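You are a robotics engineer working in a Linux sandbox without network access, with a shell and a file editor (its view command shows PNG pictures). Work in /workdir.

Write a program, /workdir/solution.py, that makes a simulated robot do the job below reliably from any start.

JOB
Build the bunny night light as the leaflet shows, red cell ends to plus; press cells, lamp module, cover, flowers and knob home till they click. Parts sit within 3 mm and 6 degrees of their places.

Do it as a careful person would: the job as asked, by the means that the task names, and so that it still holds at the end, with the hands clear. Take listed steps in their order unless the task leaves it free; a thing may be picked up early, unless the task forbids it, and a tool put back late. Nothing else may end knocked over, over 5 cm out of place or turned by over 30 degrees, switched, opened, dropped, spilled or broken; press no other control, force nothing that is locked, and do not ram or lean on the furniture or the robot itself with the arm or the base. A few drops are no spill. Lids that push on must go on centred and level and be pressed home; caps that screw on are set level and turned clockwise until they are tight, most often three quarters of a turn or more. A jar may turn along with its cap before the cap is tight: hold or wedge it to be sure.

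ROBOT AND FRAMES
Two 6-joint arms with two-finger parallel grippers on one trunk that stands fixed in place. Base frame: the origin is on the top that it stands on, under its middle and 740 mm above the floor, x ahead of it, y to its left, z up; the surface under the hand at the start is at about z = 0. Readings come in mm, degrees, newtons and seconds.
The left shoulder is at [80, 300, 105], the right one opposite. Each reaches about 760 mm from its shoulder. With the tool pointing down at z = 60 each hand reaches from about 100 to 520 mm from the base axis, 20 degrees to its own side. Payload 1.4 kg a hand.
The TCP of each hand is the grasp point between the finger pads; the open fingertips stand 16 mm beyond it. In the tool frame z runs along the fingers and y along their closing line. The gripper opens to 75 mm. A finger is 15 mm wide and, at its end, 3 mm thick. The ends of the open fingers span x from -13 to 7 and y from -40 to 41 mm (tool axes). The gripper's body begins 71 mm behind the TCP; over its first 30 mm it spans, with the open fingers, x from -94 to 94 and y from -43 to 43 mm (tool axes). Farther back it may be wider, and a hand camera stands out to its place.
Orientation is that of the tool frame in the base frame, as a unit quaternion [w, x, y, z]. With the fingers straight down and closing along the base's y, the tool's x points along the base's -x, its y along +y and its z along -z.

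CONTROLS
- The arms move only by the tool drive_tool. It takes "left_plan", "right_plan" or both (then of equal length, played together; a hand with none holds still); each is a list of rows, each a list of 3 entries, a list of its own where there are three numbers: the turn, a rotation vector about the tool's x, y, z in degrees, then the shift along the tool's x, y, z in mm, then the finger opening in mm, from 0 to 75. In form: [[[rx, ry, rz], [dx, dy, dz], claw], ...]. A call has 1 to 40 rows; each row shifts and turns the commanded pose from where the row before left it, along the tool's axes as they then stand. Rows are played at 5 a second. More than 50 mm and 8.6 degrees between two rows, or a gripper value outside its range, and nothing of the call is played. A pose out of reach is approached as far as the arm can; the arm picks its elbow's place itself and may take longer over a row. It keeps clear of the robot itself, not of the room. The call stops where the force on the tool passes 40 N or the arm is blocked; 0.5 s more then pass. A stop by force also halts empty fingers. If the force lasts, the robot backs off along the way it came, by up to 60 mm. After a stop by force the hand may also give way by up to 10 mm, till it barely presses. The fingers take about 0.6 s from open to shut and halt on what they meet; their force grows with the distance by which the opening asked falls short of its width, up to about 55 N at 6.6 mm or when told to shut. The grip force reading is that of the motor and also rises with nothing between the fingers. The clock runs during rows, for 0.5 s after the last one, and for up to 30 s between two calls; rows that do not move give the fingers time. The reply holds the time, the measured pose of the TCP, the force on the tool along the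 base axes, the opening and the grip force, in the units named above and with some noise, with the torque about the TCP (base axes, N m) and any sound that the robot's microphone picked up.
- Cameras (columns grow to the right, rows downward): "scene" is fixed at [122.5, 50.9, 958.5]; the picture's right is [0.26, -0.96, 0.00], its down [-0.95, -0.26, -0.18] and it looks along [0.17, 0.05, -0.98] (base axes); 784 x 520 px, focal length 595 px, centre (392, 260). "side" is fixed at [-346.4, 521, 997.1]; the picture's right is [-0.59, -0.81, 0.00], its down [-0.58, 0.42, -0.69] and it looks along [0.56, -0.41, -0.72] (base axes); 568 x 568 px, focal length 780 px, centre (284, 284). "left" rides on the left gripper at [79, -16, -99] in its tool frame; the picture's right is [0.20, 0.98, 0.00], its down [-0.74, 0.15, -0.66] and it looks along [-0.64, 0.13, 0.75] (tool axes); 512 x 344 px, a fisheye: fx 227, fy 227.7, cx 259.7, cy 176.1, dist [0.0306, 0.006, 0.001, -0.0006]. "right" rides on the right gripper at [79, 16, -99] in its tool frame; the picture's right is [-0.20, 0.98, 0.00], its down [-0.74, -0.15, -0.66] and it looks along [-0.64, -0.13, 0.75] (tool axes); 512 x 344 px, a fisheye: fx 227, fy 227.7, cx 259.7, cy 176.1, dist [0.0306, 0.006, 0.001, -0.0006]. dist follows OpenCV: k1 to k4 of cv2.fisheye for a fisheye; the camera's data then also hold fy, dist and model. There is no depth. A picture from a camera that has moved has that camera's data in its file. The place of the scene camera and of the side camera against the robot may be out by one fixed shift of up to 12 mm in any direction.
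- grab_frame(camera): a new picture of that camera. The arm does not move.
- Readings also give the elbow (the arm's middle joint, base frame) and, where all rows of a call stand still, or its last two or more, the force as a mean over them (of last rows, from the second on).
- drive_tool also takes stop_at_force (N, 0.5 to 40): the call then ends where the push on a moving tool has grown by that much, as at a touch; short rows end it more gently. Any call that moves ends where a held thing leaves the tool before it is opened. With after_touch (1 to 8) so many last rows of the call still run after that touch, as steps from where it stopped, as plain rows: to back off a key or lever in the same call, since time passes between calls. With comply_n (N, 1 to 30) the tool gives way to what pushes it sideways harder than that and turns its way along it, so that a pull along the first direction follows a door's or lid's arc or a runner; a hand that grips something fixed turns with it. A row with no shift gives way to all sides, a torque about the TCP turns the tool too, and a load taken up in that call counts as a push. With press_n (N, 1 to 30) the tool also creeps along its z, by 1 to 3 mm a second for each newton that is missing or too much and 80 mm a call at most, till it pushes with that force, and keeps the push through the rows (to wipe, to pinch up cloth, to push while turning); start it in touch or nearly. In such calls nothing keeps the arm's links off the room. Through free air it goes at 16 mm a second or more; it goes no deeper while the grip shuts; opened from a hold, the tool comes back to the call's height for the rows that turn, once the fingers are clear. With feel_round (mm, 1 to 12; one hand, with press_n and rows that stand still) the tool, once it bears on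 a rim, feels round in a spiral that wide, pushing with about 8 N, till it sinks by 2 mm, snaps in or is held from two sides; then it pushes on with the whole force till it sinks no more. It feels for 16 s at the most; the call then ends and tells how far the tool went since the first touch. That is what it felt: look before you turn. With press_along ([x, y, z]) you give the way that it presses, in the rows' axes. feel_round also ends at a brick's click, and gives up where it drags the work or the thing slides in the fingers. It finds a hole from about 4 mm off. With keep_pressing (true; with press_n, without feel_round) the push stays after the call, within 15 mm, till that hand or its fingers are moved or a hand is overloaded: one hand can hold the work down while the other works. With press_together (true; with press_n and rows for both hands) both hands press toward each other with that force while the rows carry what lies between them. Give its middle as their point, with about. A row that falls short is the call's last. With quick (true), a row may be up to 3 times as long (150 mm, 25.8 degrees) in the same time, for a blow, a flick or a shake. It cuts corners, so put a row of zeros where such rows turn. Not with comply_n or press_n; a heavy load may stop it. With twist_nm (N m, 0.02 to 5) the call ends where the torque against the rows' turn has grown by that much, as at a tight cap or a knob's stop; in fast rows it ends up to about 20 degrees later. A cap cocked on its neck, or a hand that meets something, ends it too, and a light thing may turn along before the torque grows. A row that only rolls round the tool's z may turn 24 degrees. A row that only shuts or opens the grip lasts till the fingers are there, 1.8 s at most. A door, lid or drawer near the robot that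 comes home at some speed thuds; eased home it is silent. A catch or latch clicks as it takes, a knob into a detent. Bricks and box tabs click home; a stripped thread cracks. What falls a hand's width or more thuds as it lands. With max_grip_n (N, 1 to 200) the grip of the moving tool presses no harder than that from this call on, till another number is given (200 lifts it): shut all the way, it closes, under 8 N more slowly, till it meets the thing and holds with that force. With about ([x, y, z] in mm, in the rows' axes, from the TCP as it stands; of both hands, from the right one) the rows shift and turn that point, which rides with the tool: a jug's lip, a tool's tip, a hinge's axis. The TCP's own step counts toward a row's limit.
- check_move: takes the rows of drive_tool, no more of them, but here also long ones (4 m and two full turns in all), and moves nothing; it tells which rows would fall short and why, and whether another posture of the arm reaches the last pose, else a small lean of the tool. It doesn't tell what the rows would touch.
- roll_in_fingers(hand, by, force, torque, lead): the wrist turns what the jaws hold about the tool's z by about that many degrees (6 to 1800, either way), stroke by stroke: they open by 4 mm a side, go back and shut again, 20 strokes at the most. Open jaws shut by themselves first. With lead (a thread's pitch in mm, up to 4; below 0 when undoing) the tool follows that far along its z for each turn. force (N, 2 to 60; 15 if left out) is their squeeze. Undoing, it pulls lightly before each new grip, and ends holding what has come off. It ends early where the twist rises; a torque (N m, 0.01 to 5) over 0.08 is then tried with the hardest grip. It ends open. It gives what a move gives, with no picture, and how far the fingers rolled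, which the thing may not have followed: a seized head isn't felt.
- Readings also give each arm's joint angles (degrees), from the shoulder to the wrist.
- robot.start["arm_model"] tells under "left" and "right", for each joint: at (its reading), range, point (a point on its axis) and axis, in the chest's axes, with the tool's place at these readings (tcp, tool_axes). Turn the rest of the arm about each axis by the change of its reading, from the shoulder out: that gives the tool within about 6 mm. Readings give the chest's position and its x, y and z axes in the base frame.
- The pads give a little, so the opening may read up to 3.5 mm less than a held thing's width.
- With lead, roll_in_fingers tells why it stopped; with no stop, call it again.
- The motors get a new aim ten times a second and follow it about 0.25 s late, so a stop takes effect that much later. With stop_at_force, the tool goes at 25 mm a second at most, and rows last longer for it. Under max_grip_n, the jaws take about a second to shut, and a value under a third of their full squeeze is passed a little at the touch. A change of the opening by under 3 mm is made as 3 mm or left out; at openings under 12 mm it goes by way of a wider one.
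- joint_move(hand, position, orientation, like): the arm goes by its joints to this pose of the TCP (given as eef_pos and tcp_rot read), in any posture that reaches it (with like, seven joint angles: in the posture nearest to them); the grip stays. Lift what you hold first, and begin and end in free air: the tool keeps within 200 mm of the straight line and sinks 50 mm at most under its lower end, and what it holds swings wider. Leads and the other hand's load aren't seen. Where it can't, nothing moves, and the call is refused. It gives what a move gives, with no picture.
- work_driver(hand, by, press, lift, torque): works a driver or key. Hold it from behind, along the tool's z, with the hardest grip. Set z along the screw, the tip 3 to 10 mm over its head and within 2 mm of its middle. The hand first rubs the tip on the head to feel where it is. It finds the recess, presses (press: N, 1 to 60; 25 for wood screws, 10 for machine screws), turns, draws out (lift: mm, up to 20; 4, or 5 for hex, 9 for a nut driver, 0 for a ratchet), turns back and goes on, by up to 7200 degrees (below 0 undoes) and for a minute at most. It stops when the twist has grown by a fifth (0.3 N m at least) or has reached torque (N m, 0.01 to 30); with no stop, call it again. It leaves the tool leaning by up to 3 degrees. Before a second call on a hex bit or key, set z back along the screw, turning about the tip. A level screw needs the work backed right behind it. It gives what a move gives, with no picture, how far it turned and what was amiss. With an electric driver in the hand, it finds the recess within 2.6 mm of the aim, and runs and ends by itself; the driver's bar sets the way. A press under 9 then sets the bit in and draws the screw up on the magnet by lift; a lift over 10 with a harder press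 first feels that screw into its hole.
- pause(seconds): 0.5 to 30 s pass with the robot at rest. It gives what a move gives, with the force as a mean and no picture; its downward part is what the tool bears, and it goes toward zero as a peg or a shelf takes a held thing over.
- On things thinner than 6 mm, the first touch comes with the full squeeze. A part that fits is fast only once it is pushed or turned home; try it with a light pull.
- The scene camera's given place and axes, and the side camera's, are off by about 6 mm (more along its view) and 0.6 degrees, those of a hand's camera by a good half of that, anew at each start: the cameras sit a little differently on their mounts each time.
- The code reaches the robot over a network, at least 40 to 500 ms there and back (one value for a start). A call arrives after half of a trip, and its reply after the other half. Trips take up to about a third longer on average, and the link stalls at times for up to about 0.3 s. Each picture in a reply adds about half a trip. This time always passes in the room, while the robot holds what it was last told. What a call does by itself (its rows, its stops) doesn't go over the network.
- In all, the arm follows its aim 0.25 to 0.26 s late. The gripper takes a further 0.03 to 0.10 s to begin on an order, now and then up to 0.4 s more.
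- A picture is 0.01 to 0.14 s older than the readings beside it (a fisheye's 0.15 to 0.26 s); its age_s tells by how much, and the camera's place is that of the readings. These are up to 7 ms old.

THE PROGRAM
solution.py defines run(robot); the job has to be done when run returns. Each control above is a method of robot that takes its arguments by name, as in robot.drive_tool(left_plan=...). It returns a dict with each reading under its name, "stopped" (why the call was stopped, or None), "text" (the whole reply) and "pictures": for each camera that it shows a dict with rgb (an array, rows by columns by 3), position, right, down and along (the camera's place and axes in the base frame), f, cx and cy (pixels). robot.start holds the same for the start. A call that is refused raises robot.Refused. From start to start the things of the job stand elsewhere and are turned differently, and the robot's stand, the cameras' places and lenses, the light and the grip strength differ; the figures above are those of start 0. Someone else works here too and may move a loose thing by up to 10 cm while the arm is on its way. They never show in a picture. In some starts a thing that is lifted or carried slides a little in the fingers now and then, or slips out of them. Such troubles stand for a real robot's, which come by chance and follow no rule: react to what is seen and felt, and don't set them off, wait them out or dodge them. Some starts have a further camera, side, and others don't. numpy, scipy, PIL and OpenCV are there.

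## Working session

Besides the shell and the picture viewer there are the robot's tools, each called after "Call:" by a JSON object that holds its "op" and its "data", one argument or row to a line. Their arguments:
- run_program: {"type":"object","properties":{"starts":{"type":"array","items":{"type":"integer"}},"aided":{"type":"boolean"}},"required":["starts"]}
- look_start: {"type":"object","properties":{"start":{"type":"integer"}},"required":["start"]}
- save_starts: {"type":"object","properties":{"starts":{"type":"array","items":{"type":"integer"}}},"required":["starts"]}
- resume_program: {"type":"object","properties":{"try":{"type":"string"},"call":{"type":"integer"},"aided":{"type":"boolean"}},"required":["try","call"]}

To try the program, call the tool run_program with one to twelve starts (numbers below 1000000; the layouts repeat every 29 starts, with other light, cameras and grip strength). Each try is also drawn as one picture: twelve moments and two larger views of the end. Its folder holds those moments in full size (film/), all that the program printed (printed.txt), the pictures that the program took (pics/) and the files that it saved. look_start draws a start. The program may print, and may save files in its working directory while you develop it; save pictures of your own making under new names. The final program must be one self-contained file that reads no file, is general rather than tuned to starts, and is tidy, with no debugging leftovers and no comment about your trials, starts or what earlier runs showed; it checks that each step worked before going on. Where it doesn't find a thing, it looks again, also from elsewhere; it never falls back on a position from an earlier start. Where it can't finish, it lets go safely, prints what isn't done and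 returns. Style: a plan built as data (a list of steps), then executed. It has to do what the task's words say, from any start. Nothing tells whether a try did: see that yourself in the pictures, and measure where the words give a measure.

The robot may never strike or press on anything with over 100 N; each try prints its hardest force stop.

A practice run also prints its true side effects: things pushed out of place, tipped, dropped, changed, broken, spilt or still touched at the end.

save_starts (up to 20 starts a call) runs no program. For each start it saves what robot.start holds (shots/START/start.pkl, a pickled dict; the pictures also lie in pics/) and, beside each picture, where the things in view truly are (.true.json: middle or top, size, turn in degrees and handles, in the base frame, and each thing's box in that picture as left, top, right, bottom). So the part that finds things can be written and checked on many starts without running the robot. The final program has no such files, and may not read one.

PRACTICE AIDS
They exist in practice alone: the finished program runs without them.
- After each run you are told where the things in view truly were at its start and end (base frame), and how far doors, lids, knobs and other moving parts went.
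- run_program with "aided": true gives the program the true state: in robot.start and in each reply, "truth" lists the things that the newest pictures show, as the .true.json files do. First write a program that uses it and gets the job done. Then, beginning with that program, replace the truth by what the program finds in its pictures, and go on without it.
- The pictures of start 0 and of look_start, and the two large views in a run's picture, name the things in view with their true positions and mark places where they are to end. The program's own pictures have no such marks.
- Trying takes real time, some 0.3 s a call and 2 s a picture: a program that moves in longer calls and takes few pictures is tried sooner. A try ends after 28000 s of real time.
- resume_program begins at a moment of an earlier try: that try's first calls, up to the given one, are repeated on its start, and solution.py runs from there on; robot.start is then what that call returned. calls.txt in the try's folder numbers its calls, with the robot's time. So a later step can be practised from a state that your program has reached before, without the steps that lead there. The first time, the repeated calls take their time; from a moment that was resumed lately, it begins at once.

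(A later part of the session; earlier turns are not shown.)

```bash
cd /workdir && cat src/g_ways.py src/h_skills.py src/i_plan.py
```

```text
# ----------------------------------------------------------------------------
# Planning: which arm takes a thing, and how it holds it.
# ----------------------------------------------------------------------------

LEANS = ((0, 10, -10), (20, 30, -20), (40, 50, -30, -40), (45, 55, 60, 70, 80, 90, -45, -50, -55, -60, -70, -80, -90))
FIXTURES = Shape([(rod(52, 0, 45), None), (rod(30, 0, 400), None)] + [(rod(55, 0, 200, 60, y), None) for y in (300, -300)])
PALM = box(np.linspace(-94, 105, 11), np.linspace(-65, 65, 7), (-71, -130))


@functools.lru_cache
def finger_points(opening):
    """Points all along the edges of the fingers."""
    ends = Shape(finger_solids(opening)).ends
    return np.unique(np.linspace(ends[:, 0], ends[:, 1], 9).reshape(-1, 3).round(1), axis=0)


class Relief:
    """A map of the heights of all that stands on the table."""
    CELL = 1.5

    def __init__(self, things):
        grid = np.dstack(np.mgrid[AREA[0, 0]:AREA[1, 0]:self.CELL, AREA[0, 1]:AREA[1, 1]:self.CELL])
        self.heights = np.zeros(grid.shape[:2], np.float32)
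        for shape, T in [(FIXTURES, np.eye(4))] + [(thing.shape, thing.T) for thing in things]:
            points = apply(T, shape.points)[:, :2]
            near = ((grid >= points.min(0)) & (grid <= points.max(0))).all(-1)
            self.heights[near] = np.maximum(self.heights[near], shape.from_above(T, grid[near])[0])

    def above(self, points, margin):
        """How high these points lie over the highest ground within the margin."""
        disc = cv2.getStructuringElement(cv2.MORPH_ELLIPSE, (2 * round(margin / self.CELL) + 1,) * 2)
        cells = (points[..., 1::-1] - AREA[0, ::-1]) / self.CELL
        return points[..., 2] - sample(cv2.dilate(self.heights, disc), cells, cv2.INTER_NEAREST)[..., 0]


@dataclass
class Way:
    """One way to take a thing somewhere."""
    effort: float
    arm: Arm = None
    hold: np.ndarray = None  # the tool's pose in the thing's frame
    spin: np.ndarray = None  # the turn with which the thing goes into its place


class Planner:
    def __init__(self, bench, random, whim):
        """`whim` is the size of a random part of each effort, so that a new attempt goes another way."""
        self.bench, self.relief, self.random, self.whim = bench, Relief(bench.standing), random, whim

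    def effort(self, arm, T, opening, lift):
        """How hard it is to have the tool at each of these poses and to lift it from there; inf where it can't."""
        room = np.minimum(self.relief.above(apply(T, finger_points(opening)), 1.5).min(-1) - 1,
                          self.relief.above(apply(T, PALM), 12).min(-1) - 3)
        effort, free = np.full(room.shape, np.inf), room > 0
        if free.any():
            T = T[free]
            tight = self.relief.above(apply(T, finger_points(opening)), 4.5).min(-1) < 0
            low = arm.exact(T)
            margins = arm.chain.margin(low), arm.chain.margin(arm.exact(shift(z=lift) @ T, np.nan_to_num(low)))
            total = (0.5 * np.degrees(np.arccos(np.clip(-T[:, 2, 2], -1, 1))) + 12 * tight + 2 * np.maximum(2 - room[free], 0)
                     + 0.4 * np.maximum(15 - margins[0], 0) + np.maximum(6 - margins[1], 0) + np.maximum(low[:, 2] - 140, 0))
            effort[free] = np.where((margins[0] > 4) & (margins[1] > -4), total, np.inf)
        return effort

    def ways(self, arm, kind, start, goal, holds, favours):
        """The best of these holds for taking a thing from `start` (None: it is in the hand) to `goal`."""
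        spins = np.array([turn(z=angle) for angle in np.arange(0, 360, kind.period or 30)])
        effort = favours + self.whim * self.random.random(len(holds))
        if start is not None:
            effort = effort + self.effort(arm, start @ holds, kind.opening, 20)
        holds, effort = holds[effort < np.inf], effort[effort < np.inf]
        if not len(holds):
            return Way(np.inf)
        effort = effort[:, None] + self.effort(arm, goal @ spins @ holds[:, None], kind.width + 8, kind.clear)
        effort += self.whim * self.random.random(effort.shape)
        i, j = np.unravel_index(effort.argmin(), effort.shape)
        return Way(effort[i, j], arm, holds[i], spins[j])

    def best(self, kind, start, goal, batches=LEANS):
        """The easiest way to take a thing from one pose to another, with either arm."""
        way = Way(np.inf)
        for leans in batches:
            options = list(itertools.product((0, 2.5), kind.sides, leans))
            holds = np.array([shift(*kind.pinch) @ shift(z=rise) @ turn(z=side) @ turn(y=-lean) @ DOWN @ shift(z=kind.past - 16)
                              for rise, side, lean in options])
            for arm in self.bench.arms.values():
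                favours = np.array([2.0 * rise + 4 * (arm is not self.bench.busy) for rise, _, _ in options])
                way = min(way, self.ways(arm, kind, start, goal, holds, favours), key=lambda w: w.effort)
            if way.effort < 25 + self.whim:
                break
        return way

    def clearings(self, thing):
        """Poses, in a random order, at which the thing can stand free on the table or on a board."""
        for _ in range(3000):
            T = shift(*self.random.uniform((170, -300), (420, 300))) @ turn(z=self.random.uniform(0, 360))
            level = float(self.bench.levels(T[:3, 3]))
            under = apply(shift(z=level) @ T, np.linspace(0, thing.outer * (1, 1, 0), 6))
            if self.relief.above(under, 15).min() > -1.5 and self.relief.above(under, 0).max() < 1.5:
                yield shift(z=level) @ T

    def detour(self, thing, goal):
        """Where to set a thing down on its way to a goal that no single hold reaches, and the way there."""
        choices = []
        for spot in itertools.islice(self.clearings(thing), 60):
            onward = self.best(thing.kind, spot, goal, LEANS[:2])
            if onward.effort < np.inf:
                way = self.best(thing.kind, thing.T, spot)
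                if way.effort < np.inf:
                    choices.append((way.effort + onward.effort, spot, way))
            if len(choices) >= 6:
                break
        if not choices:
            raise Setback("neither arm can bring the %s to its place" % thing.name)
        return min(choices, key=lambda choice: choice[0])[1:]


# ----------------------------------------------------------------------------
# Skills.
# ----------------------------------------------------------------------------

KIT = (TRAY, MAT, BASE, COVER, CELL, CELL, LAMP, FLOWER, FLOWER, FLOWER, DIFFUSER, KNOB, BUNNY)  # easiest to find first
OUTWARD = {"left": 1, "right": -1}
LOOKOUTS = ((230, 60), (350, 60), (350, 230), (220, 200), (330, 380), (200, 400))
FEELS = ((0, 0), (0, 0), (1.2, 0), (-1.2, 0), (0, 1.2), (0, -1.2))  # where a part is tried, about its aim
PRESSES = (14, 22, 30)  # N
TOUCH = 2.5  # N


class Builder(Bench):
    def __init__(self, robot):
        super().__init__(robot)
        self.loose, self.random = [Thing(kind) for kind in KIT], np.random.default_rng(0)
        self.base, self.busy = self.loose[KIT.index(BASE)], self.arms["right"]

    def route(self, arm, goal):
        """Postures that lead to the goal over everything on the way."""
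        way = np.linspace(arm.q, goal, int(np.abs(goal - arm.q).max() / 8) + 2)
        track, reach, height = arm.chain.forward(way)[0][:, :2, 3], 60 + (arm.load.radius if arm.load else 0), BOARD
        for thing in self.loose:
            if thing not in self.standing:
                height = max(height, 90 * (thing is not arm.load))
            elif thing.covers(track, reach).any():
                height = max(height, apply(thing.T, thing.outer)[:, 2].max())
        return [arm.raised(q, height + 15) for q in way] + [goal]

    def park(self, arm):
        """Swing an arm out of the way; with a load it stays over the table."""
        s = OUTWARD[arm.side]
        goal = arm.posture(shift(180, 500 * s, 190) @ turn(z=60 * s) @ turn(y=-20) @ DOWN)
        if arm.load:
            goal = self.route(arm, np.r_[10 * s, arm.q[1:]])[-2]
        if np.abs(goal - arm.q).max() > 8:
            arm.play(self.route(arm, goal) + [goal])

    def employ(self, arm):
        for other in self.arms.values():
            if other is not arm:
                self.park(other)
        self.busy = arm

    def views(self):
        """Pictures of the table from ever more places."""
        for arm in self.arms.values():
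            self.park(arm)
        for camera in self.cameras:
            yield self.overview(camera)
        for arm in [self.busy] if self.busy.load else self.arms.values():
            self.employ(arm)
            for x, y in LOOKOUTS:
                T = shift(x, y * OUTWARD[arm.side], 150) @ turn(y=-10) @ DOWN
                arm.settle(T, 10, 1, self.route(arm, arm.posture(T)))
                yield self.look(arm)

    def survey(self, wanted):
        """Find what isn't known to stand anywhere, and look further till the wanted kinds are there."""
        for view in self.views():
            for thing in self.loose:
                if thing in self.standing and thing.edges >= 20 and thing.seen < 0.25:
                    self.standing.remove(thing)
            for thing in self.loose:
                if thing not in self.standing and thing is not self.busy.load:
                    self.find(thing, view)
            if all(self.all(kind) for kind in wanted):
                return
        raise Setback("the %s is nowhere to be seen" % next(kind.name for kind in wanted if not self.all(kind)))

    def approach(self, arm, thing, T):
        """Go to T, and make sure from there that the thing is still in its place."""
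        arm.settle(T, 10, 1, self.route(arm, arm.posture(T)))
        view = self.look(arm)
        if not thing.sighted:
            self.standing.remove(thing)
            self.find(thing, view)
            raise Setback("the %s is not where it was" % thing.name)

    def home_in(self, arm, where, within):
        """Move and look by turns till the tool is at where(), which follows what is seen."""
        for _ in range(3):
            if norm(gap(where(), arm.T)[:3] * (1, 1, 0.5)) < within:
                break
            arm.settle(where(), 0.7 * within)
            self.look(arm)

    def withdraw(self, arm, height):
        """Go up by this much, square to the fingers' closing line."""
        arm.play(arm.line(pose(height * upward(arm.T)) @ arm.T, 8))

    def pick(self, part, way):
        arm, kind = way.arm, part.kind

        def at(up):
            return pose(up * upward(part.T @ way.hold)) @ part.T @ way.hold

        self.employ(arm)
        arm.opening, over = kind.opening, apply(part.T, part.outer)[:, 2].max() - at(0)[2, 3] + 26
        self.approach(arm, part, at(over))
        self.home_in(arm, lambda: at(over), 3)
        self.home_in(arm, lambda: at(0), 1.5)
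        arm.fingers(0, max_grip_n=kind.squeeze)
        self.standing.remove(part)
        if abs(arm.width - kind.width) > 4:
            raise Setback("the fingers did not close on the %s" % part.name)
        arm.load, arm.grip = part, inv(arm.T) @ part.T
        arm.grip[1, 3] -= apply(arm.grip, kind.pinch)[1]
        self.withdraw(arm, 16)

    def let_go(self, arm):
        """Open the fingers and take them up and away from the load, which stays where it is."""
        part, T = arm.load, arm.T @ arm.grip
        arm.fingers(min(75.0, arm.width + 9))
        arm.load = None
        self.stand(part, T, [1.5, 1.5, 1, 2, 2, 3])
        self.withdraw(arm, apply(T, part.outer)[:, 2].max() - arm.T[2, 3] + 26)

    def rest_on(self, arm, T):
        """Bear lightly on what holds the tool at T; gives how far above T the tool stays."""
        arm.play(list(arm.pushing(T, TOUCH) + arm.SHAKE), 10)
        return arm.T[2, 3] - T[2, 3]

    def press(self, arm, at, entry):
        """Press ever harder till the load clicks home; tells whether it did."""
        clicks, force = arm.clicks, TOUCH
        for limit in PRESSES:
            forces = np.linspace(force, limit, 9 if force == TOUCH else 4)[1:]
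            way, force = [arm.pushing(at(entry * max(0, 1 - f / PRESSES[0])), f) for f in forces], limit
            arm.play(arm.trembling(way) + way[-1:] * 2, 10)
            if arm.clicks > clicks:
                break
        return arm.clicks > clicks

    def ease(self, arm, at, entry):
        """Let the load sink into its place; tells whether it got there."""
        for start, end in ((entry, entry - 6), (entry - 6, 0)):
            arm.play(arm.trembling([arm.pushing(at(up), TOUCH) for up in np.linspace(start, end, 6)]))
            if self.rest_on(arm, at(end)) > 3:
                return False
        return True

    def insert(self, arm, seat):
        """Bring the load home in its seat on the base."""
        kind, aside = arm.load.kind, np.zeros(2)

        def at(up):
            return shift(*aside, up) @ self.base.T @ seat @ inv(arm.grip)

        T = at(kind.clear + 8)
        if kind is COVER:  # it hides the base from the hand's camera
            beside = [pose(s * unit(T[:3, 1] * (1, 1, 0))) @ T for s in (-100, 100)]
            T = min(beside, key=lambda T: norm(T[:3, 3] - arm.chain.points[0]))
        self.approach(arm, self.base, T)
        for aside in FEELS:
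            self.home_in(arm, lambda: at(kind.clear), 1.0)
            clicks = arm.clicks
            arm.settle(at(kind.entry + 3.5), 0.5, 2, arm.trembling(arm.line(at(kind.entry + 3.5), 3)))
            self.rest_on(arm, at(kind.entry))
            home = arm.clicks > clicks or (self.press if kind.clicks else self.ease)(arm, at, kind.entry)
            if home:
                self.rest_on(arm, at(0))
                return
            arm.play([arm.posture(at(kind.entry + 3.5), arm.q)], 8)
        raise Setback("the %s would not go home" % kind.name)

    def set_down(self, arm, spot):
        """Stand the load on a free spot."""
        def at(up):
            return shift(z=up) @ spot @ inv(arm.grip)

        arm.settle(at(20), 10, 1, self.route(arm, arm.posture(at(20))))
        self.look(arm)
        arm.settle(at(4), 2)
        self.rest_on(arm, at(0))
        self.let_go(arm)

    def fetch(self, step, whim):
        """Have a part for this step in a hand that can seat it; gives the turn with which it will go in."""
        while True:
            if not self.all(BASE) or not (self.busy.load or self.all(step.kind)):
                self.survey([BASE] if self.busy.load else [BASE, step.kind])
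            planner, goal, arm = Planner(self, self.random, whim), self.base.T @ step.seat, self.busy
            if arm.load:
                way = planner.ways(arm, step.kind, None, goal, inv(arm.grip)[None], 0)
                if way.effort < np.inf:
                    return way.spin
                raise Setback("cannot seat")
            way, part = min(((planner.best(step.kind, part.T, goal), part) for part in self.all(step.kind)),
                            key=lambda choice: choice[0].effort)
            if way.effort < np.inf:
                self.pick(part, way)
                return way.spin
            spot, way = planner.detour(part, goal)
            self.pick(part, way)
            self.set_down(way.arm, spot @ way.spin)

    def fit_part(self, step, whim):
        seat = step.seat @ self.fetch(step, whim)
        arm, part = self.busy, self.busy.load
        self.insert(arm, seat)
        self.let_go(arm)
        self.look(arm)
        self.standing.remove(part)
        self.loose.remove(part)
        self.base.add(part.solids, seat)

    def recover(self):
        """Get the working hand into free air."""
        arm = self.busy
        if not arm.load:
            arm.fingers(min(75.0, max(arm.width + 9, arm.opening)))
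        self.withdraw(arm, 25)

    def perform(self, step):
        """Carry out one step of the plan; tells whether it was done."""
        for attempt in range(ATTEMPTS):
            try:
                if attempt:
                    self.recover()
                self.fit_part(step, 4.0 * attempt)
                return True
            except (Setback, self.robot.Refused) as setback:
                print("%s: %s" % (step.name, setback))
        return False


# ----------------------------------------------------------------------------
# The plan: the leaflet's steps, each with its part and that part's pose in the base's frame.
# ----------------------------------------------------------------------------

@dataclass
class Step:
    name: str
    kind: Kind
    seat: np.ndarray


ATTEMPTS = 8
PLAN = [
    Step("first cell", CELL, shift(0, HOLDERS[0], PLATE + 4)),
    Step("second cell", CELL, shift(0, HOLDERS[1], PLATE + 4)),
    Step("lamp module", LAMP, shift(z=PLATE + 9.5)),
    Step("cover", COVER, shift(z=PLATE)),
    Step("first flower", FLOWER, shift(*FLOWER_HOLES[0], PLATE + DECK)),
    Step("second flower", FLOWER, shift(*FLOWER_HOLES[1], PLATE + DECK)),
    Step("third flower", FLOWER, shift(*FLOWER_HOLES[2], PLATE + DECK)),
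    Step("knob", KNOB, shift(*SHAFT, PLATE + DECK + 1)),
    Step("diffuser", DIFFUSER, shift(z=PLATE + DECK)),
    Step("bunny", BUNNY, shift(-10, -1, PLATE + 45.5)),
]


def run(robot):
    builder = Builder(robot)
    done = list(itertools.takewhile(builder.perform, PLAN))
    for arm in builder.arms.values():
        builder.park(arm)
    if len(done) < len(PLAN):
        print("Not done: " + ", ".join(step.name for step in PLAN[len(done):]))
    else:
        print("The night light is built.")
```

```bash
cd /workdir && cat dev/hook.py dev/hook2.py dev/lib.py dev/u.py dev/bun1.py dev/bun2.py dev/e6.py; ls -la runs/01[2-5]*/ | grep -v "^d" | head -80
```

```text
import pickle,time
np.set_printoptions(precision=1,suppress=True,linewidth=170)
LOG={'views':[],'calls':[]}
class Spy:
    def __init__(s,robot):
        s.rb=robot;s.start=robot.start;s.Refused=robot.Refused;s.truth={};s.n=0;s.t=robot.start.get('t',0);s.upd(robot.start);s.last=robot.start
    def upd(s,r):
        if r.get('truth'):
            s.now=r['truth']
            for n in {t['name'] for t in r['truth']}: s.truth[n]=[t for t in r['truth'] if t['name']==n]
    def __getattr__(s,name):
        def f(**k):
            r=getattr(s.rb,name)(**k);s.upd(r);s.n+=1;s.t=r.get('t',s.t)
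            if name!='grab_frame':
                s.last=r
                ex=[l for l in r['text'].split('\n') if not l.startswith(('left_','right_','chest','t:')) and 'joints allow' not in l]
                if ex:print('  !!',s.n,s.t,[e[:200] for e in ex])
            else: s.pic=r['pictures'][k['camera']];s.cam=k['camera']
            return r
        return f
def dump(): pickle.dump(LOG,open('shots.pkl','wb'))
def tool(p,yaw=0,tilt=0): return pose(p)@turn(z=yaw)@turn(y=-tilt)@DOWN
import traceback
TN={'base':'night light base','cell':'battery cell','lamp module':'lamp module','cover':'green lamp cover','flower':'pink flower peg','knob':'wooden dimmer knob','diffuser':'yellow diffuser','bunny':'hollow bunny shade','cover board':'night light cover board','fittings board':'night light fittings board'}
LF=open('log.txt','w');SP=[None]
def log(*a):print(f'{SP[0].n:3d} {SP[0].t:6.1f}',*a,file=LF,flush=True)
_print=print
def print(*a,**k):
    if 'file' in k:return _print(*a,**k)
    log(*a)
    if not str(a[0]).startswith('  !!'):_print(f'[{SP[0].n} {SP[0].t:.0f}s]',*a)
def tru(name,p):
    c=SP[0].truth.get(TN[name])
    if not c:return ''
    x=min(c,key=lambda t:norm(np.array(t['centre'])-p));return f"TRUE {x['centre']} yaw {x['yaw']} tilt {x['tilt']} z {x['foot_top_z']}"
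def est(th,T=None):
    T=th.T if T is None else T;p=apply(T,th.middle);return f'{th.name} {p} yaw {yaw_of(T):.1f} tilt {tilt_of(T):.1f} '+tru(th.name,p)
def wrapm(cls,name,after=None,before=None):
    f=getattr(cls,name)
    def g(s,*a,**k):
        c=before(s,*a) if before else None
        r=f(s,*a,**k)
        if after:after(s,r,c,*a)
        return r
    setattr(cls,name,g)
def snap(b,v,arm=None):
    LOG['views'].append(dict(n=b.robot.n,cam=b.robot.cam,pic=b.robot.pic,T=v.T,things=[(t.name,t.T,t.seen,t.edges,t.solids if t.kind is BASE else None) for t in b.standing],truth=getattr(b.robot,'now',None),
       arms={h:dict(T=a.T,q=a.q,width=a.width,mount=a.mount,load=a.load and a.load.name,grip=a.grip) for h,a in b.arms.items()}))
def a_look(b,v,c,arm):
    snap(b,v,arm);g=f' GRIP {gap(c[1],arm.grip)}' if arm.load and c[1] is not arm.grip else ''
    log(f"  look#{len(LOG['views'])-1} {arm.side[0]} jump",gap(c[0],arm.T),' '.join(f'{t.name[:4]}{t.seen*100:.0f}' for t in b.standing if t.edges>=12),(f'| held {arm.load.seen:.2f}/{arm.load.edges}' if arm.load else '')+g)
wrapm(Bench,'look',a_look,lambda b,arm:(arm.T,arm.grip))
wrapm(Bench,'overview',lambda b,v,c,cam:(snap(b,v),log(f"  {cam}#{len(LOG['views'])-1}",' '.join(f'{t.name[:4]}{t.seen*100:.0f}' for t in b.standing if t.edges>=12))))
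wrapm(Bench,'find',lambda b,r,c,th,*a:log('  find',est(th)+f' seen {th.seen:.2f}' if r else th.name+' NONE'))
wrapm(Builder,'pick',lambda b,r,c,part,way:log('  picked w',way.arm.width,'grip err',gap(inv(way.hold),way.arm.grip)),
      lambda b,part,way:log('PICK',way.arm.side,f'effort {way.effort:.0f} tool {(part.T@way.hold)[:3,2]}',est(part)))
wrapm(Builder,'insert',None,lambda b,arm,seat:(setattr(b,'seat',seat),log('INSERT',est(b.base))))
def rel(b,arm):
    if not hasattr(b,'seat') or not arm.load:return ''
    P=arm.T@arm.grip;return f"off {apply(inv(b.base.T@b.seat),P[:3,3])} ang {gap(b.base.T@b.seat,P)[3:]} F {b.robot.last[arm.side+'_force']} w {arm.width}"
wrapm(Builder,'rest_on',lambda b,r,c,arm,T:log(f'  rest {r:.1f}',rel(b,arm)))
wrapm(Builder,'press',lambda b,r,c,arm,*a:log('  press',r,rel(b,arm)))
wrapm(Builder,'set_down',None,lambda b,arm,spot:log('SET DOWN',spot[:3,3]))
def a_fit(b,r,c,step,whim):
    th=Thing(step.kind);log('DONE',est(th,b.base.T@b.seat),'|',est(b.base))
wrapm(Builder,'fit_part',a_fit)
_run=run
def run(robot):
    SP[0]=Spy(robot)
    try:_run(SP[0])
    except Exception:_print('CRASH',''.join([l for l in traceback.format_exc().splitlines(True) if '~~' not in l and '^^' not in l][-7:]))
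    finally:log('cpu',time.process_time());dump()
import sys,glob,pickle,json,time
from u import *
for _f in sorted(glob.glob('/workdir/src/*.py')): exec(compile(open(_f).read(),_f,'exec'))
np.set_printoptions(precision=2,suppress=True,linewidth=170)
def mfit(views, bodies, reach=(8, 5, 3, 2, 1.5), targets=None):
    """Move the bodies and cameras that have some give until the edges of the targets lie on the pictures."""
    targets = bodies if targets is None else targets
    free = [x for x in list(views) + list(targets) if x.give is not None]
    nudges = np.eye(6) * 0.02
    sets = []
    for k, width in enumerate(reach):
        if k % 2 == 0 or k == len(reach) - 1:
            sets = [Edges(v, b, bodies, 3.0 if v.dist is not None else 2.0) for v in views for b in targets]
            sets = [e for e in sets if len(e.points)]
        slopes = []
        for e in sets:
            e.match(width)
            error, J = e.error(), np.zeros((len(e.points), 6 * len(free)))
            for x, moved in ((e.body, lambda T: e.error(T)), (e.view, lambda T: e.error(camera=T))):
                if x in free:
                    J[:, 6 * free.index(x):][:, :6] = np.array([moved(nudge(x.T, d)) - error for d in nudges]).T / 0.02
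            slopes.append(J)
        for scale in (0.7, 0.4, 0.25) if free else ():
            stiff = np.concatenate([x.give for x in free]) ** -2
            H, g = np.diag(stiff), stiff * np.concatenate([gap(x.prior, x.T) for x in free])
            for e, J in zip(sets, slopes):
                error = e.error()
                weight = e.weight / (1 + (error / (scale * width)) ** 2) ** 2 / max(0.5, 0.25 * width) ** 2
                H, g = H + (J.T * weight) @ J, g + J.T @ (weight * error)
            for x, d in zip(free, np.linalg.solve(H, -g).reshape(-1, 6)):
                x.T = nudge(x.T, d)
    for body in targets:
        good = [(e.weight > 0.08) & (np.abs(e.error()) < 1.0) for e in sets if e.body is body]
        body.edges = sum(map(len, good))
        body.seen = sum(g.sum() for g in good) / max(body.edges, 1)
    return sets


_B=Body;_V=View
class Body(_B):
    def __init__(s,shape,T,give=None): _B.__init__(s,shape,T);s.give=None if give is None else np.array(give,float)
class View(_V):
    def __init__(s,pic,give=None): _V.__init__(s,pic);s.give=None if give is None else np.array(give,float)
def shots(run): return pickle.load(open(glob.glob(f'/workdir/runs/{run}*')[0]+'/shots.pkl','rb'))
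def overlay(v,bodies,k=3,crop=None,sets=None,flip=True,pad=12,targets=None):
    im=up(np.clip(v.rgb,0,255).astype('u1'),k)
    allp=[]
    for b in (targets or bodies):
        e=Edges(v,b,bodies,1.5)
        if not len(e.points): continue
        e.match(1.5)
        for p,w,er in zip(e.pixels(),e.weight,e.error()):
            q=tuple(np.round((p+.5)*k-.5).astype(int)); cv2.circle(im,q,0 if k<4 else 1,(0,255,255) if (w>.08 and abs(er)<1) else (255,0,255),-1)
        allp.append(e.pixels())
    if crop is None and allp:
        a=np.vstack(allp);lo=np.maximum(a.min(0)-pad,0).astype(int);hi=(a.max(0)+pad).astype(int);crop=(lo[0],lo[1],hi[0],hi[1])
    if crop: im=im[crop[1]*k:crop[3]*k,crop[0]*k:crop[2]*k]
    return np.ascontiguousarray(im[::-1,::-1]) if flip and v.dist is not None else im
def rectify(v,T,z,hx,hy,res=.25):
    g=np.mgrid[hy:-hy:-res,-hx:hx:res]
    return np.clip(sample(v.rgb,v.project(apply(T,np.stack([g[1],g[0],g[0]*0+z],-1))),cv2.INTER_CUBIC),0,255).astype('u1')
def gridlines(im,hx,hy,res,step=10):
    im=im.copy();ov=im.copy()
    for x in np.arange(-(hx//step)*step,hx,step):
        cv2.line(ov,(int((x+hx)/res),0),(int((x+hx)/res),im.shape[0]),(0,255,255));cv2.putText(im,str(int(x)),(int((x+hx)/res),12),0,.4,(255,255,0));cv2.putText(ov,str(int(x)),(int((x+hx)/res),12),0,.4,(255,255,0))
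    for y in np.arange(-(hy//step)*step,hy,step):
        cv2.line(ov,(0,int((hy-y)/res)),(im.shape[1],int((hy-y)/res)),(0,255,255));cv2.putText(im,str(int(y)),(0,int((hy-y)/res)),0,.4,(255,255,0));cv2.putText(ov,str(int(y)),(0,int((hy-y)/res)),0,.4,(255,255,0))
    return cv2.addWeighted(im,.7,ov,.3,0)
def paramfit(make,P,free,groups,iters=4,reach=2,prior=3.0,verbose=True,plain=False):
    """groups: list of (views,[(key,body)],extra bodies). make(P)-> dict key->list of solids. Joint fit of params and poses."""
    for it in range(iters):
        sol=make(P);shp={k:Shape(s,plain) for k,s in sol.items()}
        pert={}
        for n in free:
            Q=dict(P);Q[n]+=.05;pert[n]=make(Q)
        H=np.eye(len(free))/prior**2;g=np.zeros(len(free));tot=[]
        for views,kb,extra in groups:
            for k,b in kb:b.shape=shp[k]
            bodies=[b for k,b in kb]
            sets=mfit(views,bodies+extra,(reach*1.5,reach,reach),targets=bodies)
            fr=[x for x in list(views)+bodies if x.give is not None]
            stiff=np.concatenate([x.give for x in fr])**-2
            A=np.diag(np.r_[np.zeros(len(free)),stiff]);bb=np.r_[np.zeros(len(free)),stiff*np.concatenate([gap(x.prior,x.T) for x in fr])]
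            for e in sets:
                key=[k for k,b in kb if b is e.body][0]
                allp=np.vstack([s[0] for s in sol[key]])
                # express edge points by the two hull vertices of their edge
                sh=e.body.shape
                a=sh.ends[:,0];d=sh.ends[:,1]-a
                t=np.clip(((e.points[:,None]-a)*d).sum(-1)/(d*d).sum(-1),0,1)
                i=np.linalg.norm(a+t[...,None]*d-e.points[:,None],axis=-1).argmin(1);t=t[np.arange(len(i)),i]
                own=np.concatenate([np.full(len(s[0]),k) for k,s in enumerate(sol[key])])
                ia=(np.linalg.norm(allp[None]-sh.ends[i,0][:,None],axis=-1)+(own[None]!=sh.owner[i][:,None])).argmin(1);ib=(np.linalg.norm(allp[None]-sh.ends[i,1][:,None],axis=-1)+(own[None]!=sh.owner[i][:,None])).argmin(1)
                er=e.error();J=np.zeros((len(er),len(bb)));p0=e.points
                for j,n in enumerate(free):
                    dq=np.vstack([s[0] for s in pert[n][key]])-allp
                    if not dq.any():continue
                    e.points=p0+dq[ia]*(1-t[:,None])+dq[ib]*t[:,None];J[:,j]=(e.error()-er)/.05
                e.points=p0
                for x,mv in((e.body,lambda T:e.error(T)),(e.view,lambda T:e.error(camera=T))):
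                    if x in fr: J[:,len(free)+6*fr.index(x):][:,:6]=np.array([mv(nudge(x.T,d))-er for d in np.eye(6)*.02]).T/.02
                w=e.weight/(1+(er/(.5*reach))**2)**2*4
                A+=(J.T*w)@J;bb+=J.T@(w*er);tot.append(np.c_[er,e.weight])
            n=len(free);K=A[:n,n:]@np.linalg.inv(A[n:,n:])
            H+=A[:n,:n]-K@A[n:,:n];g+=bb[:n]-K@bb[n:]
        d=np.linalg.solve(H,-g);sd=np.sqrt(np.diag(np.linalg.inv(H)))
        for n,x in zip(free,d):P[n]+=float(np.clip(x,-2,2))
        t=np.vstack(tot)
        if verbose:print(it,'n',len(t),'mad',round(np.median(np.abs(t[t[:,1]>.08,0])),3),'seen',round(((t[:,1]>.08)&(np.abs(t[:,0])<1)).mean(),3),'step',np.abs(d).max().round(2))
    print(', '.join(f'{n}={P[n]:.2f}({s:.2f})' for n,s in zip(free,sd)))
    return P
_g={}
exec(open('/workdir/src/a_geom.py').read()+open('/workdir/dev/head1.py').read(),_g);Kin=_g['Kin'];J6=_g['J6']
np.set_printoptions(precision=2,suppress=True,linewidth=170)
import numpy as np,cv2,json,sys
from PIL import Image
def ld(p): return np.array(Image.open(p).convert('RGB'))
def up(im,k): return cv2.resize(im,None,fx=k,fy=k,interpolation=cv2.INTER_CUBIC)
def sv(im,p='/workdir/dev/v.png'): Image.fromarray(im).save(p)
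def grid(ims,c):
    h=max(i.shape[0] for i in ims);w=max(i.shape[1] for i in ims)
    r=(len(ims)+c-1)//c
    o=np.zeros((r*h,c*w,3),np.uint8)
    for k,i in enumerate(ims): o[k//c*h:k//c*h+i.shape[0],k%c*w:k%c*w+i.shape[1]]=i
    return o
COL=[(220,0,0),(0,140,0),(0,0,230),(200,120,0),(150,0,150),(0,150,150)]
def plot(series,title='',w=260,h=220,line=False):
    im=np.full((h,w,3),255,'u1');X=np.concatenate([np.array(s[0],float) for s in series]);Y=np.concatenate([np.array(s[1],float) for s in series])
    def f(a,n):
        lo,hi=a.min(),a.max()+1e-9;return lambda v:(v-lo)/(hi-lo)*(n-40)+28,lo,hi
    fx,x0,x1=f(X,w);fy,y0,y1=f(Y,h)
    for lo,hi,isx in((x0,x1,1),(y0,y1,0)):
        st=10**np.floor(np.log10((hi-lo)/2.5));st*=1 if (hi-lo)/st<7 else 2 if (hi-lo)/st<14 else 5
        for v in np.arange(np.ceil(lo/st)*st,hi,st):
            if isx:cv2.line(im,(int(fx(v)),0),(int(fx(v)),h),(225,)*3);cv2.putText(im,'%g'%round(v,4),(int(fx(v))-8,h-4),0,.35,(0,0,0))
            else:cv2.line(im,(0,h-int(fy(v))),(w,h-int(fy(v))),(225,)*3);cv2.putText(im,'%g'%round(v,4),(0,h-int(fy(v))+3),0,.35,(0,0,0))
    for k,(x,y) in enumerate(series):
        p=[(int(fx(a)),h-int(fy(b))) for a,b in zip(x,y)]
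        for i,a in enumerate(p):
            cv2.circle(im,a,2,COL[k%6],-1)
            if line and i:cv2.line(im,p[i-1],a,COL[k%6])
    cv2.putText(im,title,(40,11),0,.4,(0,0,0));return im
from bun0 import *
FUR=(225,220,212)
E0=dict(body=(11,1,17,23,20,20),head=(-16,-1,42,19,16,16),tail=(32,4,19,6,6,6),ear1=(-2,-4,65,7,6,12),ear2=(4,7,63,8,6,10),ear3=(13,7,60,8,6,6),pawA=(-11,16,5,11,6,5),pawB=(-11,-18,5,11,6,5),chest=(-8,0,22,12,13,16))
P={f'{n}{k}':float(x) for n,e in E0.items() for k,x in enumerate(e)}
for n in('ear1','ear2','ear3','body','head'):P[n+'l']=0.
P.update(ex=-26.5,ey=13.2,ez=44.6,er=2.3,ey2=-14.6,nx=-35,ny=-2,nz=39,nr=1.8)
def make(P):
    s=[(egg([P[f'{n}{k}'] for k in range(3)],[P[f'{n}{k}'] for k in range(3,6)],(0,5*P.get(n+'l',0),0),n=160 if n in('body','head') else 70),FUR) for n in E0]
    s+=[(egg((P['ex'],y,P['ez']),[P['er']]*3,n=30),(25,25,25)) for y in(P['ey'],P['ey2'])]+[(egg((P['nx'],P['ny'],P['nz']),[P['nr']]*3,n=30),(215,90,110))]
    return dict(bunny=s)
if __name__=='__main__':
    b=Body(Shape(make(P)['bunny'],True),B);board=Body(Shape([(slab(95,120,8,0,9),WOOD)]),BT[-1] if norm(BT[-1][:2,3]-(331,245))<9 else BT[0])
    for v in V:v.give=np.array([.5,.5,.5,.1,.1,.1])
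    paramfit(make,P,list(P),[(V,[('bunny',b)],[board])],iters=5,reach=5,prior=1.5,plain=True)
    paramfit(make,P,list(P),[(V,[('bunny',b)],[board])],iters=6,reach=2,prior=1.0,plain=True)
    pickle.dump(P,open('bun1.pkl','wb'));b.shape=Shape(make(P)['bunny'],True)
    sv(grid([overlay(v,[b,board],4,targets=[b]) for v in V],3))
from det1 import *
def views(run,tag):
    out=[]
    for v in shots(run)['views']:
        if v.get('tag')==tag:
            V=View(v['pic']);V.T=V.prior=v['T'];a=v['arms'][v['cam']];V.screens=[(Shape([(p,None) for p,_ in finger_solids(a['width'])]),inv(a['mount']))];V.target=v['target'];V.things=v['things'];out.append(V)
    return out
def facing(V,P,r,n=260,upv=UP):
    z=unit(P-V.T[:3,3]);x=unit(np.cross(z,upv+1e-3));y=np.cross(z,x);g=np.linspace(-r,r,n);pts=P+g[None,:,None]*x+g[:,None,None]*y
    return np.ascontiguousarray(np.clip(sample(V.rgb,V.project(pts),cv2.INTER_CUBIC),0,255).astype('u1')),pts,(x,y,z)
if __name__=='__main__':
    ims=[]
    for V in views('015_start24','bunny'):
        P=apply(V.target,(0,0,38));im,_,(x,y,z)=facing(V,P,52,250);d=-z@V.target[:3,:3]
        cv2.putText(im,f'az{np.degrees(np.arctan2(d[1],d[0])):.0f} el{np.degrees(np.arcsin(d[2])):.0f}',(2,12),0,.45,(255,0,0));ims.append(im)
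    for V in views('015_start13','bunny'):ims.append(facing(V,apply(V.target,(0,0,38)),55,250)[0])
    sv(grid(ims,7))
def viewpoints(b,arm,P,count,dmin,dmax,rng,low=0):
    R=Relief(b.standing);N=30000
    T=np.array([tool((0,0,0),y,l)@turn(x=r) for y,l,r in zip(rng.uniform(0,360,3000),rng.uniform(-45,60,3000),rng.normal(0,12,3000))])[rng.integers(0,3000,N)]
    u=unit(np.c_[rng.uniform(-.6,.6,N),rng.uniform(-.55,.15,N),np.ones(N)])*rng.uniform(dmin,dmax,N)[:,None]
    T[:,:3,3]=P-np.einsum('nij,nj->ni',T[:,:3,:3],apply(arm.mount,u))
    ok=(R.above(apply(T,finger_points(75.)[::5]),14).min(-1)>12)&(R.above(apply(T,PALM),25).min(-1)>15)&(apply(T,PALM)[...,0].max(-1)<520)
    T=T[ok][:2500];q=arm.exact(T);ok=(arm.chain.margin(q)>8)&(q[:,2]<140);T,q=T[ok],q[ok]
    d=unit((T@arm.mount)[:,:3,3]-P);chosen=[int(d[:,2].argmin())]
    while len(chosen)<count:chosen.append(int((d@d[chosen].T).max(1).argmin()))
    out=[];cur=arm.q
    while chosen:
        i=min(chosen,key=lambda i:np.abs(q[i]-cur).max());chosen.remove(i);out.append(T[i]);cur=q[i]
    return out
def orbit(b,arm,th,count,dmin,dmax,T=None):
    b.employ(arm);arm.opening=75.
    if T is not None:b.stand(th,T,FLAT)
    for T in viewpoints(b,arm,apply(th.T,th.middle),count,dmin,dmax,b.random):
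        try:arm.settle(T,10,1,b.route(arm,arm.posture(T)))
        except Setback as e:print(e);continue
        b.standing.remove(th);b.look(arm);b.standing.append(th);LOG['views'][-1]['tag']=th.name;LOG['views'][-1]['target']=th.T
def _run(robot):
    b=Builder(robot);b.survey([BASE]);L,R=b.arms['left'],b.arms['right'];x=robot.truth['hollow bunny shade'][0];bun=b.loose[-1]
    if x['tilt']>45:
        orbit(b,L,bun,16,100,140,shift(*x['centre'])@turn(z=x['yaw'])@turn(x=90)@shift(z=-38))
    else:
        orbit(b,L,bun,22,105,140)
        for k in (KNOB,DIFFUSER,LAMP):orbit(b,R,b.all(k)[0],6,90,115)
runs/012_start11/:
total 6560
-rw-r--r--  1 agent agent      76 Jan  1  1970 calls.txt
-rw-r--r--  1 agent agent 1180391 Jan  1  1970 film.png
-rw-r--r--  1 agent agent     130 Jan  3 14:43 printed.txt
-rw-r--r--  1 agent agent 5448821 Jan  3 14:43 shots.pkl
-rw-r--r--  1 agent agent   62601 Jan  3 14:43 solution.py

runs/012_start13/:
total 6532
-rw-r--r--  1 agent agent      76 Jan  1  1970 calls.txt
-rw-r--r--  1 agent agent 1152806 Jan  1  1970 film.png
-rw-r--r--  1 agent agent     130 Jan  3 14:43 printed.txt
-rw-r--r--  1 agent agent 5448821 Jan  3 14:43 shots.pkl
-rw-r--r--  1 agent agent   62601 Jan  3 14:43 solution.py

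runs/012_start14/:
total 980
-rw-r--r--  1 agent agent 925599 Jan  1  1970 film.png
-rw-r--r--  1 agent agent   1217 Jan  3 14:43 printed.txt
-rw-r--r--  1 agent agent  62601 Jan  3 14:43 solution.py

runs/012_start17/:
total 6456
-rw-r--r--  1 agent agent      76 Jan  1  1970 calls.txt
-rw-r--r--  1 agent agent 1075509 Jan  1  1970 film.png
-rw-r--r--  1 agent agent     130 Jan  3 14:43 printed.txt
-rw-r--r--  1 agent agent 5448818 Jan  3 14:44 shots.pkl
-rw-r--r--  1 agent agent   62601 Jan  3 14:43 solution.py

runs/012_start21/:
total 6568
-rw-r--r--  1 agent agent      76 Jan  1  1970 calls.txt
-rw-r--r--  1 agent agent 1190752 Jan  1  1970 film.png
-rw-r--r--  1 agent agent     130 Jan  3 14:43 printed.txt
-rw-r--r--  1 agent agent 5448668 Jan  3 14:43 shots.pkl
-rw-r--r--  1 agent agent   62601 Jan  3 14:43 solution.py

runs/012_start22/:
total 6508
-rw-r--r--  1 agent agent      76 Jan  1  1970 calls.txt
-rw-r--r--  1 agent agent 1129646 Jan  1  1970 film.png
-rw-r--r--  1 agent agent     130 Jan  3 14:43 printed.txt
-rw-r--r--  1 agent agent 5448819 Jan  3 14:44 shots.pkl
-rw-r--r--  1 agent agent   62601 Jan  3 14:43 solution.py

runs/012_start23/:
total 6512
-rw-r--r--  1 agent agent      76 Jan  1  1970 calls.txt
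-rw-r--r--  1 agent agent 1133995 Jan  1  1970 film.png
-rw-r--r--  1 agent agent     130 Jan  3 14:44 printed.txt
-rw-r--r--  1 agent agent 5448818 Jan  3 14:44 shots.pkl
-rw-r--r--  1 agent agent   62601 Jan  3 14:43 solution.py

runs/012_start24/:
total 6504
-rw-r--r--  1 agent agent      76 Jan  1  1970 calls.txt
-rw-r--r--  1 agent agent 1122872 Jan  1  1970 film.png
-rw-r--r--  1 agent agent     130 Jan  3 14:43 printed.txt
-rw-r--r--  1 agent agent 5448825 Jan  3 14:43 shots.pkl
-rw-r--r--  1 agent agent   62601 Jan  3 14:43 solution.py

runs/012_start26/:
total 6468
-rw-r--r--  1 agent agent      76 Jan  1  1970 calls.txt
-rw-r--r--  1 agent agent 1088262 Jan  1  1970 film.png
-rw-r--r--  1 agent agent     130 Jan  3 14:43 printed.txt
-rw-r--r--  1 agent agent 5448823 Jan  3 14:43 shots.pkl
-rw-r--r--  1 agent agent   62601 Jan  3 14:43 solution.py

runs/012_start4/:
total 1004
-rw-r--r--  1 agent agent 948012 Jan  1  1970 film.png
-rw-r--r--  1 agent agent   1217 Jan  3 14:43 printed.txt
-rw-r--r--  1 agent agent  62601 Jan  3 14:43 solution.py

runs/012_start5/:
total 6524
-rw-r--r--  1 agent agent      76 Jan  1  1970 calls.txt
-rw-r--r--  1 agent agent 1146314 Jan  1  1970 film.png
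```

```bash
cd /workdir && ls -la runs/01[3-5]*/ ; cat dev/det1.py dev/lay.py; ls shots/0 shots/0/pics; ls pics | head; nproc; free -g
```

```text
runs/013_start0/:
total 4180
drwxr-xr-x  2 agent agent    4096 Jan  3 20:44 .
drwxr-xr-x 33 agent agent    4096 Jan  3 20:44 ..
-rw-r--r--  1 agent agent     282 Jan  1  1970 calls.txt
-rw-r--r--  1 agent agent 1339903 Jan  1  1970 film.png
-rw-r--r--  1 agent agent    2490 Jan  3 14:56 log.txt
-rw-r--r--  1 agent agent    1352 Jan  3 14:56 printed.txt
-rw-r--r--  1 agent agent 2836487 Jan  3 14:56 shots.pkl
-rw-r--r--  1 agent agent   77134 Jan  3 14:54 solution.py

runs/013_start3/:
total 4180
drwxr-xr-x  2 agent agent    4096 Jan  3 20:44 .
drwxr-xr-x 33 agent agent    4096 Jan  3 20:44 ..
-rw-r--r--  1 agent agent     261 Jan  1  1970 calls.txt
-rw-r--r--  1 agent agent 1340320 Jan  1  1970 film.png
-rw-r--r--  1 agent agent    2495 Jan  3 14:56 log.txt
-rw-r--r--  1 agent agent    1352 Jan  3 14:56 printed.txt
-rw-r--r--  1 agent agent 2836487 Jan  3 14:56 shots.pkl
-rw-r--r--  1 agent agent   77134 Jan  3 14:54 solution.py

runs/014_start0/:
total 1568
drwxr-xr-x  2 agent agent    4096 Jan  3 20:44 .
drwxr-xr-x 33 agent agent    4096 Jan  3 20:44 ..
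-rw-r--r--  1 agent agent   12845 Jan  1  1970 calls.txt
-rw-r--r--  1 agent agent 1469865 Jan  1  1970 film.png
-rw-r--r--  1 agent agent   28189 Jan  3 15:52 log.txt
-rw-r--r--  1 agent agent     459 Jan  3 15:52 printed.txt
-rw-r--r--  1 agent agent   77317 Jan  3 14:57 solution.py

runs/015_start13/:
total 9624
drwxr-xr-x  2 agent agent    4096 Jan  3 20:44 .
drwxr-xr-x 33 agent agent    4096 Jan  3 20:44 ..
-rw-r--r--  1 agent agent     704 Jan  1  1970 calls.txt
-rw-r--r--  1 agent agent 1570905 Jan  1  1970 film.png
-rw-r--r--  1 agent agent    4472 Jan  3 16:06 log.txt
-rw-r--r--  1 agent agent     368 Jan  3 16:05 printed.txt
-rw-r--r--  1 agent agent 8172106 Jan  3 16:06 shots.pkl
-rw-r--r--  1 agent agent   79146 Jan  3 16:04 solution.py

runs/015_start24/:
total 23664
drwxr-xr-x  2 agent agent     4096 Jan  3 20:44 .
drwxr-xr-x 33 agent agent     4096 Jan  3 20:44 ..
-rw-r--r--  1 agent agent     1799 Jan  1  1970 calls.txt
-rw-r--r--  1 agent agent  1529448 Jan  1  1970 film.png
-rw-r--r--  1 agent agent     5903 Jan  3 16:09 log.txt
-rw-r--r--  1 agent agent        0 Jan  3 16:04 printed.txt
-rw-r--r--  1 agent agent 22594769 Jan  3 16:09 shots.pkl
-rw-r--r--  1 agent agent    79146 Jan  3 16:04 solution.py
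from lay import *
K={'fittingsboard':TRAY,'coverboard':MAT,'base':BASE,'cover':COVER,'cell':CELL,'module':LAMP,'peg':FLOWER,'diffuser':DIFFUSER,'knob':KNOB,'shade':BUNNY}
class Fake:
    def __init__(s,st,pics=None):s.start=st;s.pics=pics or st['pictures']
    def grab_frame(s,camera):return dict(pictures=s.pics,text='')
def bench(n,cls=None):
    cls=cls or Bench
    try:L=pickle.load(open(f'../runs/012_start{n}/shots.pkl','rb'));b=cls(Fake(L['start'],L['pics']));[setattr(b.arms[h],'q',q) for h,q in L['q'].items()]
    except (IndexError,FileNotFoundError):b=cls(Fake(pickle.load(open(f'../shots/{n}/start.pkl','rb'))))
    return b
if __name__=='__main__':
  ims=[]
  for n in map(int,sys.argv[1:]) if sys.argv[1:] else range(29):
    t=truth(n);b=bench(n);t0=time.time();v=b.overview('scene');s=f'{n:2d}';found=[]
    for k,kind in K.items():
        for x in t[k]:
            th=Thing(kind);found.append((k,th,b.find(th,v),th.seen))
    off=np.array(t['fittingsboard'][0]['centre'][:2])-found[0][1].T[:2,3];Rz=wrap(t['fittingsboard'][0]['yaw']-yaw_of(found[0][1].T),180)
    for k,th,ok,seen in found:
        if not ok:s+=f' {k[:4]}:NONE';continue
        c=apply(th.T,th.middle*(0,0,1))[:2]+off;x=min(t[k],key=lambda x:norm(c-x['centre'][:2]));e=norm(c-x['centre'][:2]);y=wrap(yaw_of(th.T)-x['yaw'],th.kind.period) if th.kind.period else 0
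        if e>7 or abs(y)>5 or abs(tilt_of(th.T)-x['tilt'])>3 or seen<.6:s+=f" {k[:4]}:e{e:.0f} y{y:.0f} t{tilt_of(th.T):.0f}/{x['tilt']} s{seen:.2f}"+(f'@{c}' if e>20 else '')
    print(s,f'({time.time()-t0:.0f}s)',flush=True);ims.append(overlay(v,b.standing,2,crop=(0,0,784,520)))
  sv(cv2.resize(grid(ims[:4],2),None,fx=.6,fy=.6,interpolation=cv2.INTER_AREA),f'/workdir/dev/v{sys.argv[1]}.png')
from lib import *
def truth(n):
    out={}
    for cam in('scene','side','left','right'):
        try:t=json.load(open(f'/workdir/shots/{n}/pics/000_{cam}.true.json'))
        except FileNotFoundError:continue
        for x in (t['things'] if isinstance(t,dict) else t):out[x['name'],tuple(x['centre'])]=x
    o={}
    for (k,c),x in out.items():o.setdefault(k.split()[-1] if 'board' not in k else k.split()[-2]+'board',[]).append(x)
    return o
def TT(x,z=None):return shift(*x['centre'][:2],x['foot_top_z'][0] if z is None else z)@turn(z=x['yaw'])
if __name__=='__main__':
  for n in range(29):
    t=truth(n);st=pickle.load(open(f'../shots/{n}/start.pkl','rb'));C={h:Chain(st,h) for h in('left','right')}
    B=TT(t['base'][0],0)
    def best(src,dst,z,yaws,syms,hs=('right',),hover=25):
        res=[]
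        for h in hs:
            opts=[(y,l,s) for y in yaws for l in range(-10,41,5) for s in syms]
            G=np.array([shift(z=z)@turn(z=y)@turn(y=-l)@DOWN@shift(z=-8) for y,l,s in opts]);S=np.array([dst@turn(z=s) for y,l,s in opts])
            m=np.min([C[h].margin(C[h].inverse(shift(z=dz)@X@G)) for X in(src,S) for dz in(0,hover)],0)
            ok=[(abs(o[1]),o[1]) for o,mm in zip(opts,m) if mm>5]
            res.append(f'{min(ok)[1]:3d}' if ok else '  X')
        return '/'.join(res)
    s=f"{n:2d} B{np.round(B[:2,3])} {yaw_of(B):5.0f} "
    s+='cell '+' '.join(best(TT(c),B@shift(0,y,15),10,(0,180),(0,)) for c in t['cell'][:1] for y in HOLDERS)
    s+=' lamp '+best(TT(t['module'][0],9),B@shift(z=24),22,range(0,360,15),(0,180))
    s+=' flo '+' '.join(best(TT(t['peg'][0],9),B@shift(x,y,46),17,range(0,360,60),range(0,360,60)) for x,y in FLOWER_HOLES)
    s+=' knob '+best(TT(t['knob'][0],9),B@shift(*SHAFT,47),13,range(0,360,15),(0,))+best(TT(t['knob'][0],9),B@shift(*SHAFT,47),13,range(0,360,15),range(0,360,30))
    s+=' dif '+best(TT(t['diffuser'][0],9),B@shift(z=50),28,range(0,360,15),range(0,360,30))
    if 'cover' in t:s+=' cover '+best(TT(t['cover'][0]),B@shift(z=14),42,range(0,360,15),(0,),('left','right'),55)
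    if 'shade' in t:s+=' bunny '+best(TT(t['shade'][0]),B@shift(z=46),30,(0,180),(0,),('left','right'),50)
    print(s)
shots/0:
pics
start.pkl

shots/0/pics:
000_left.json
000_left.png
000_left.true.json
000_right.json
000_right.png
000_right.true.json
000_scene.json
000_scene.png
000_scene.true.json
000_side.json
000_side.png
000_side.true.json
2
               total        used        free      shared  buff/cache   available
Mem:               3           0           3           0           0           3
Swap:              0           0           0
```

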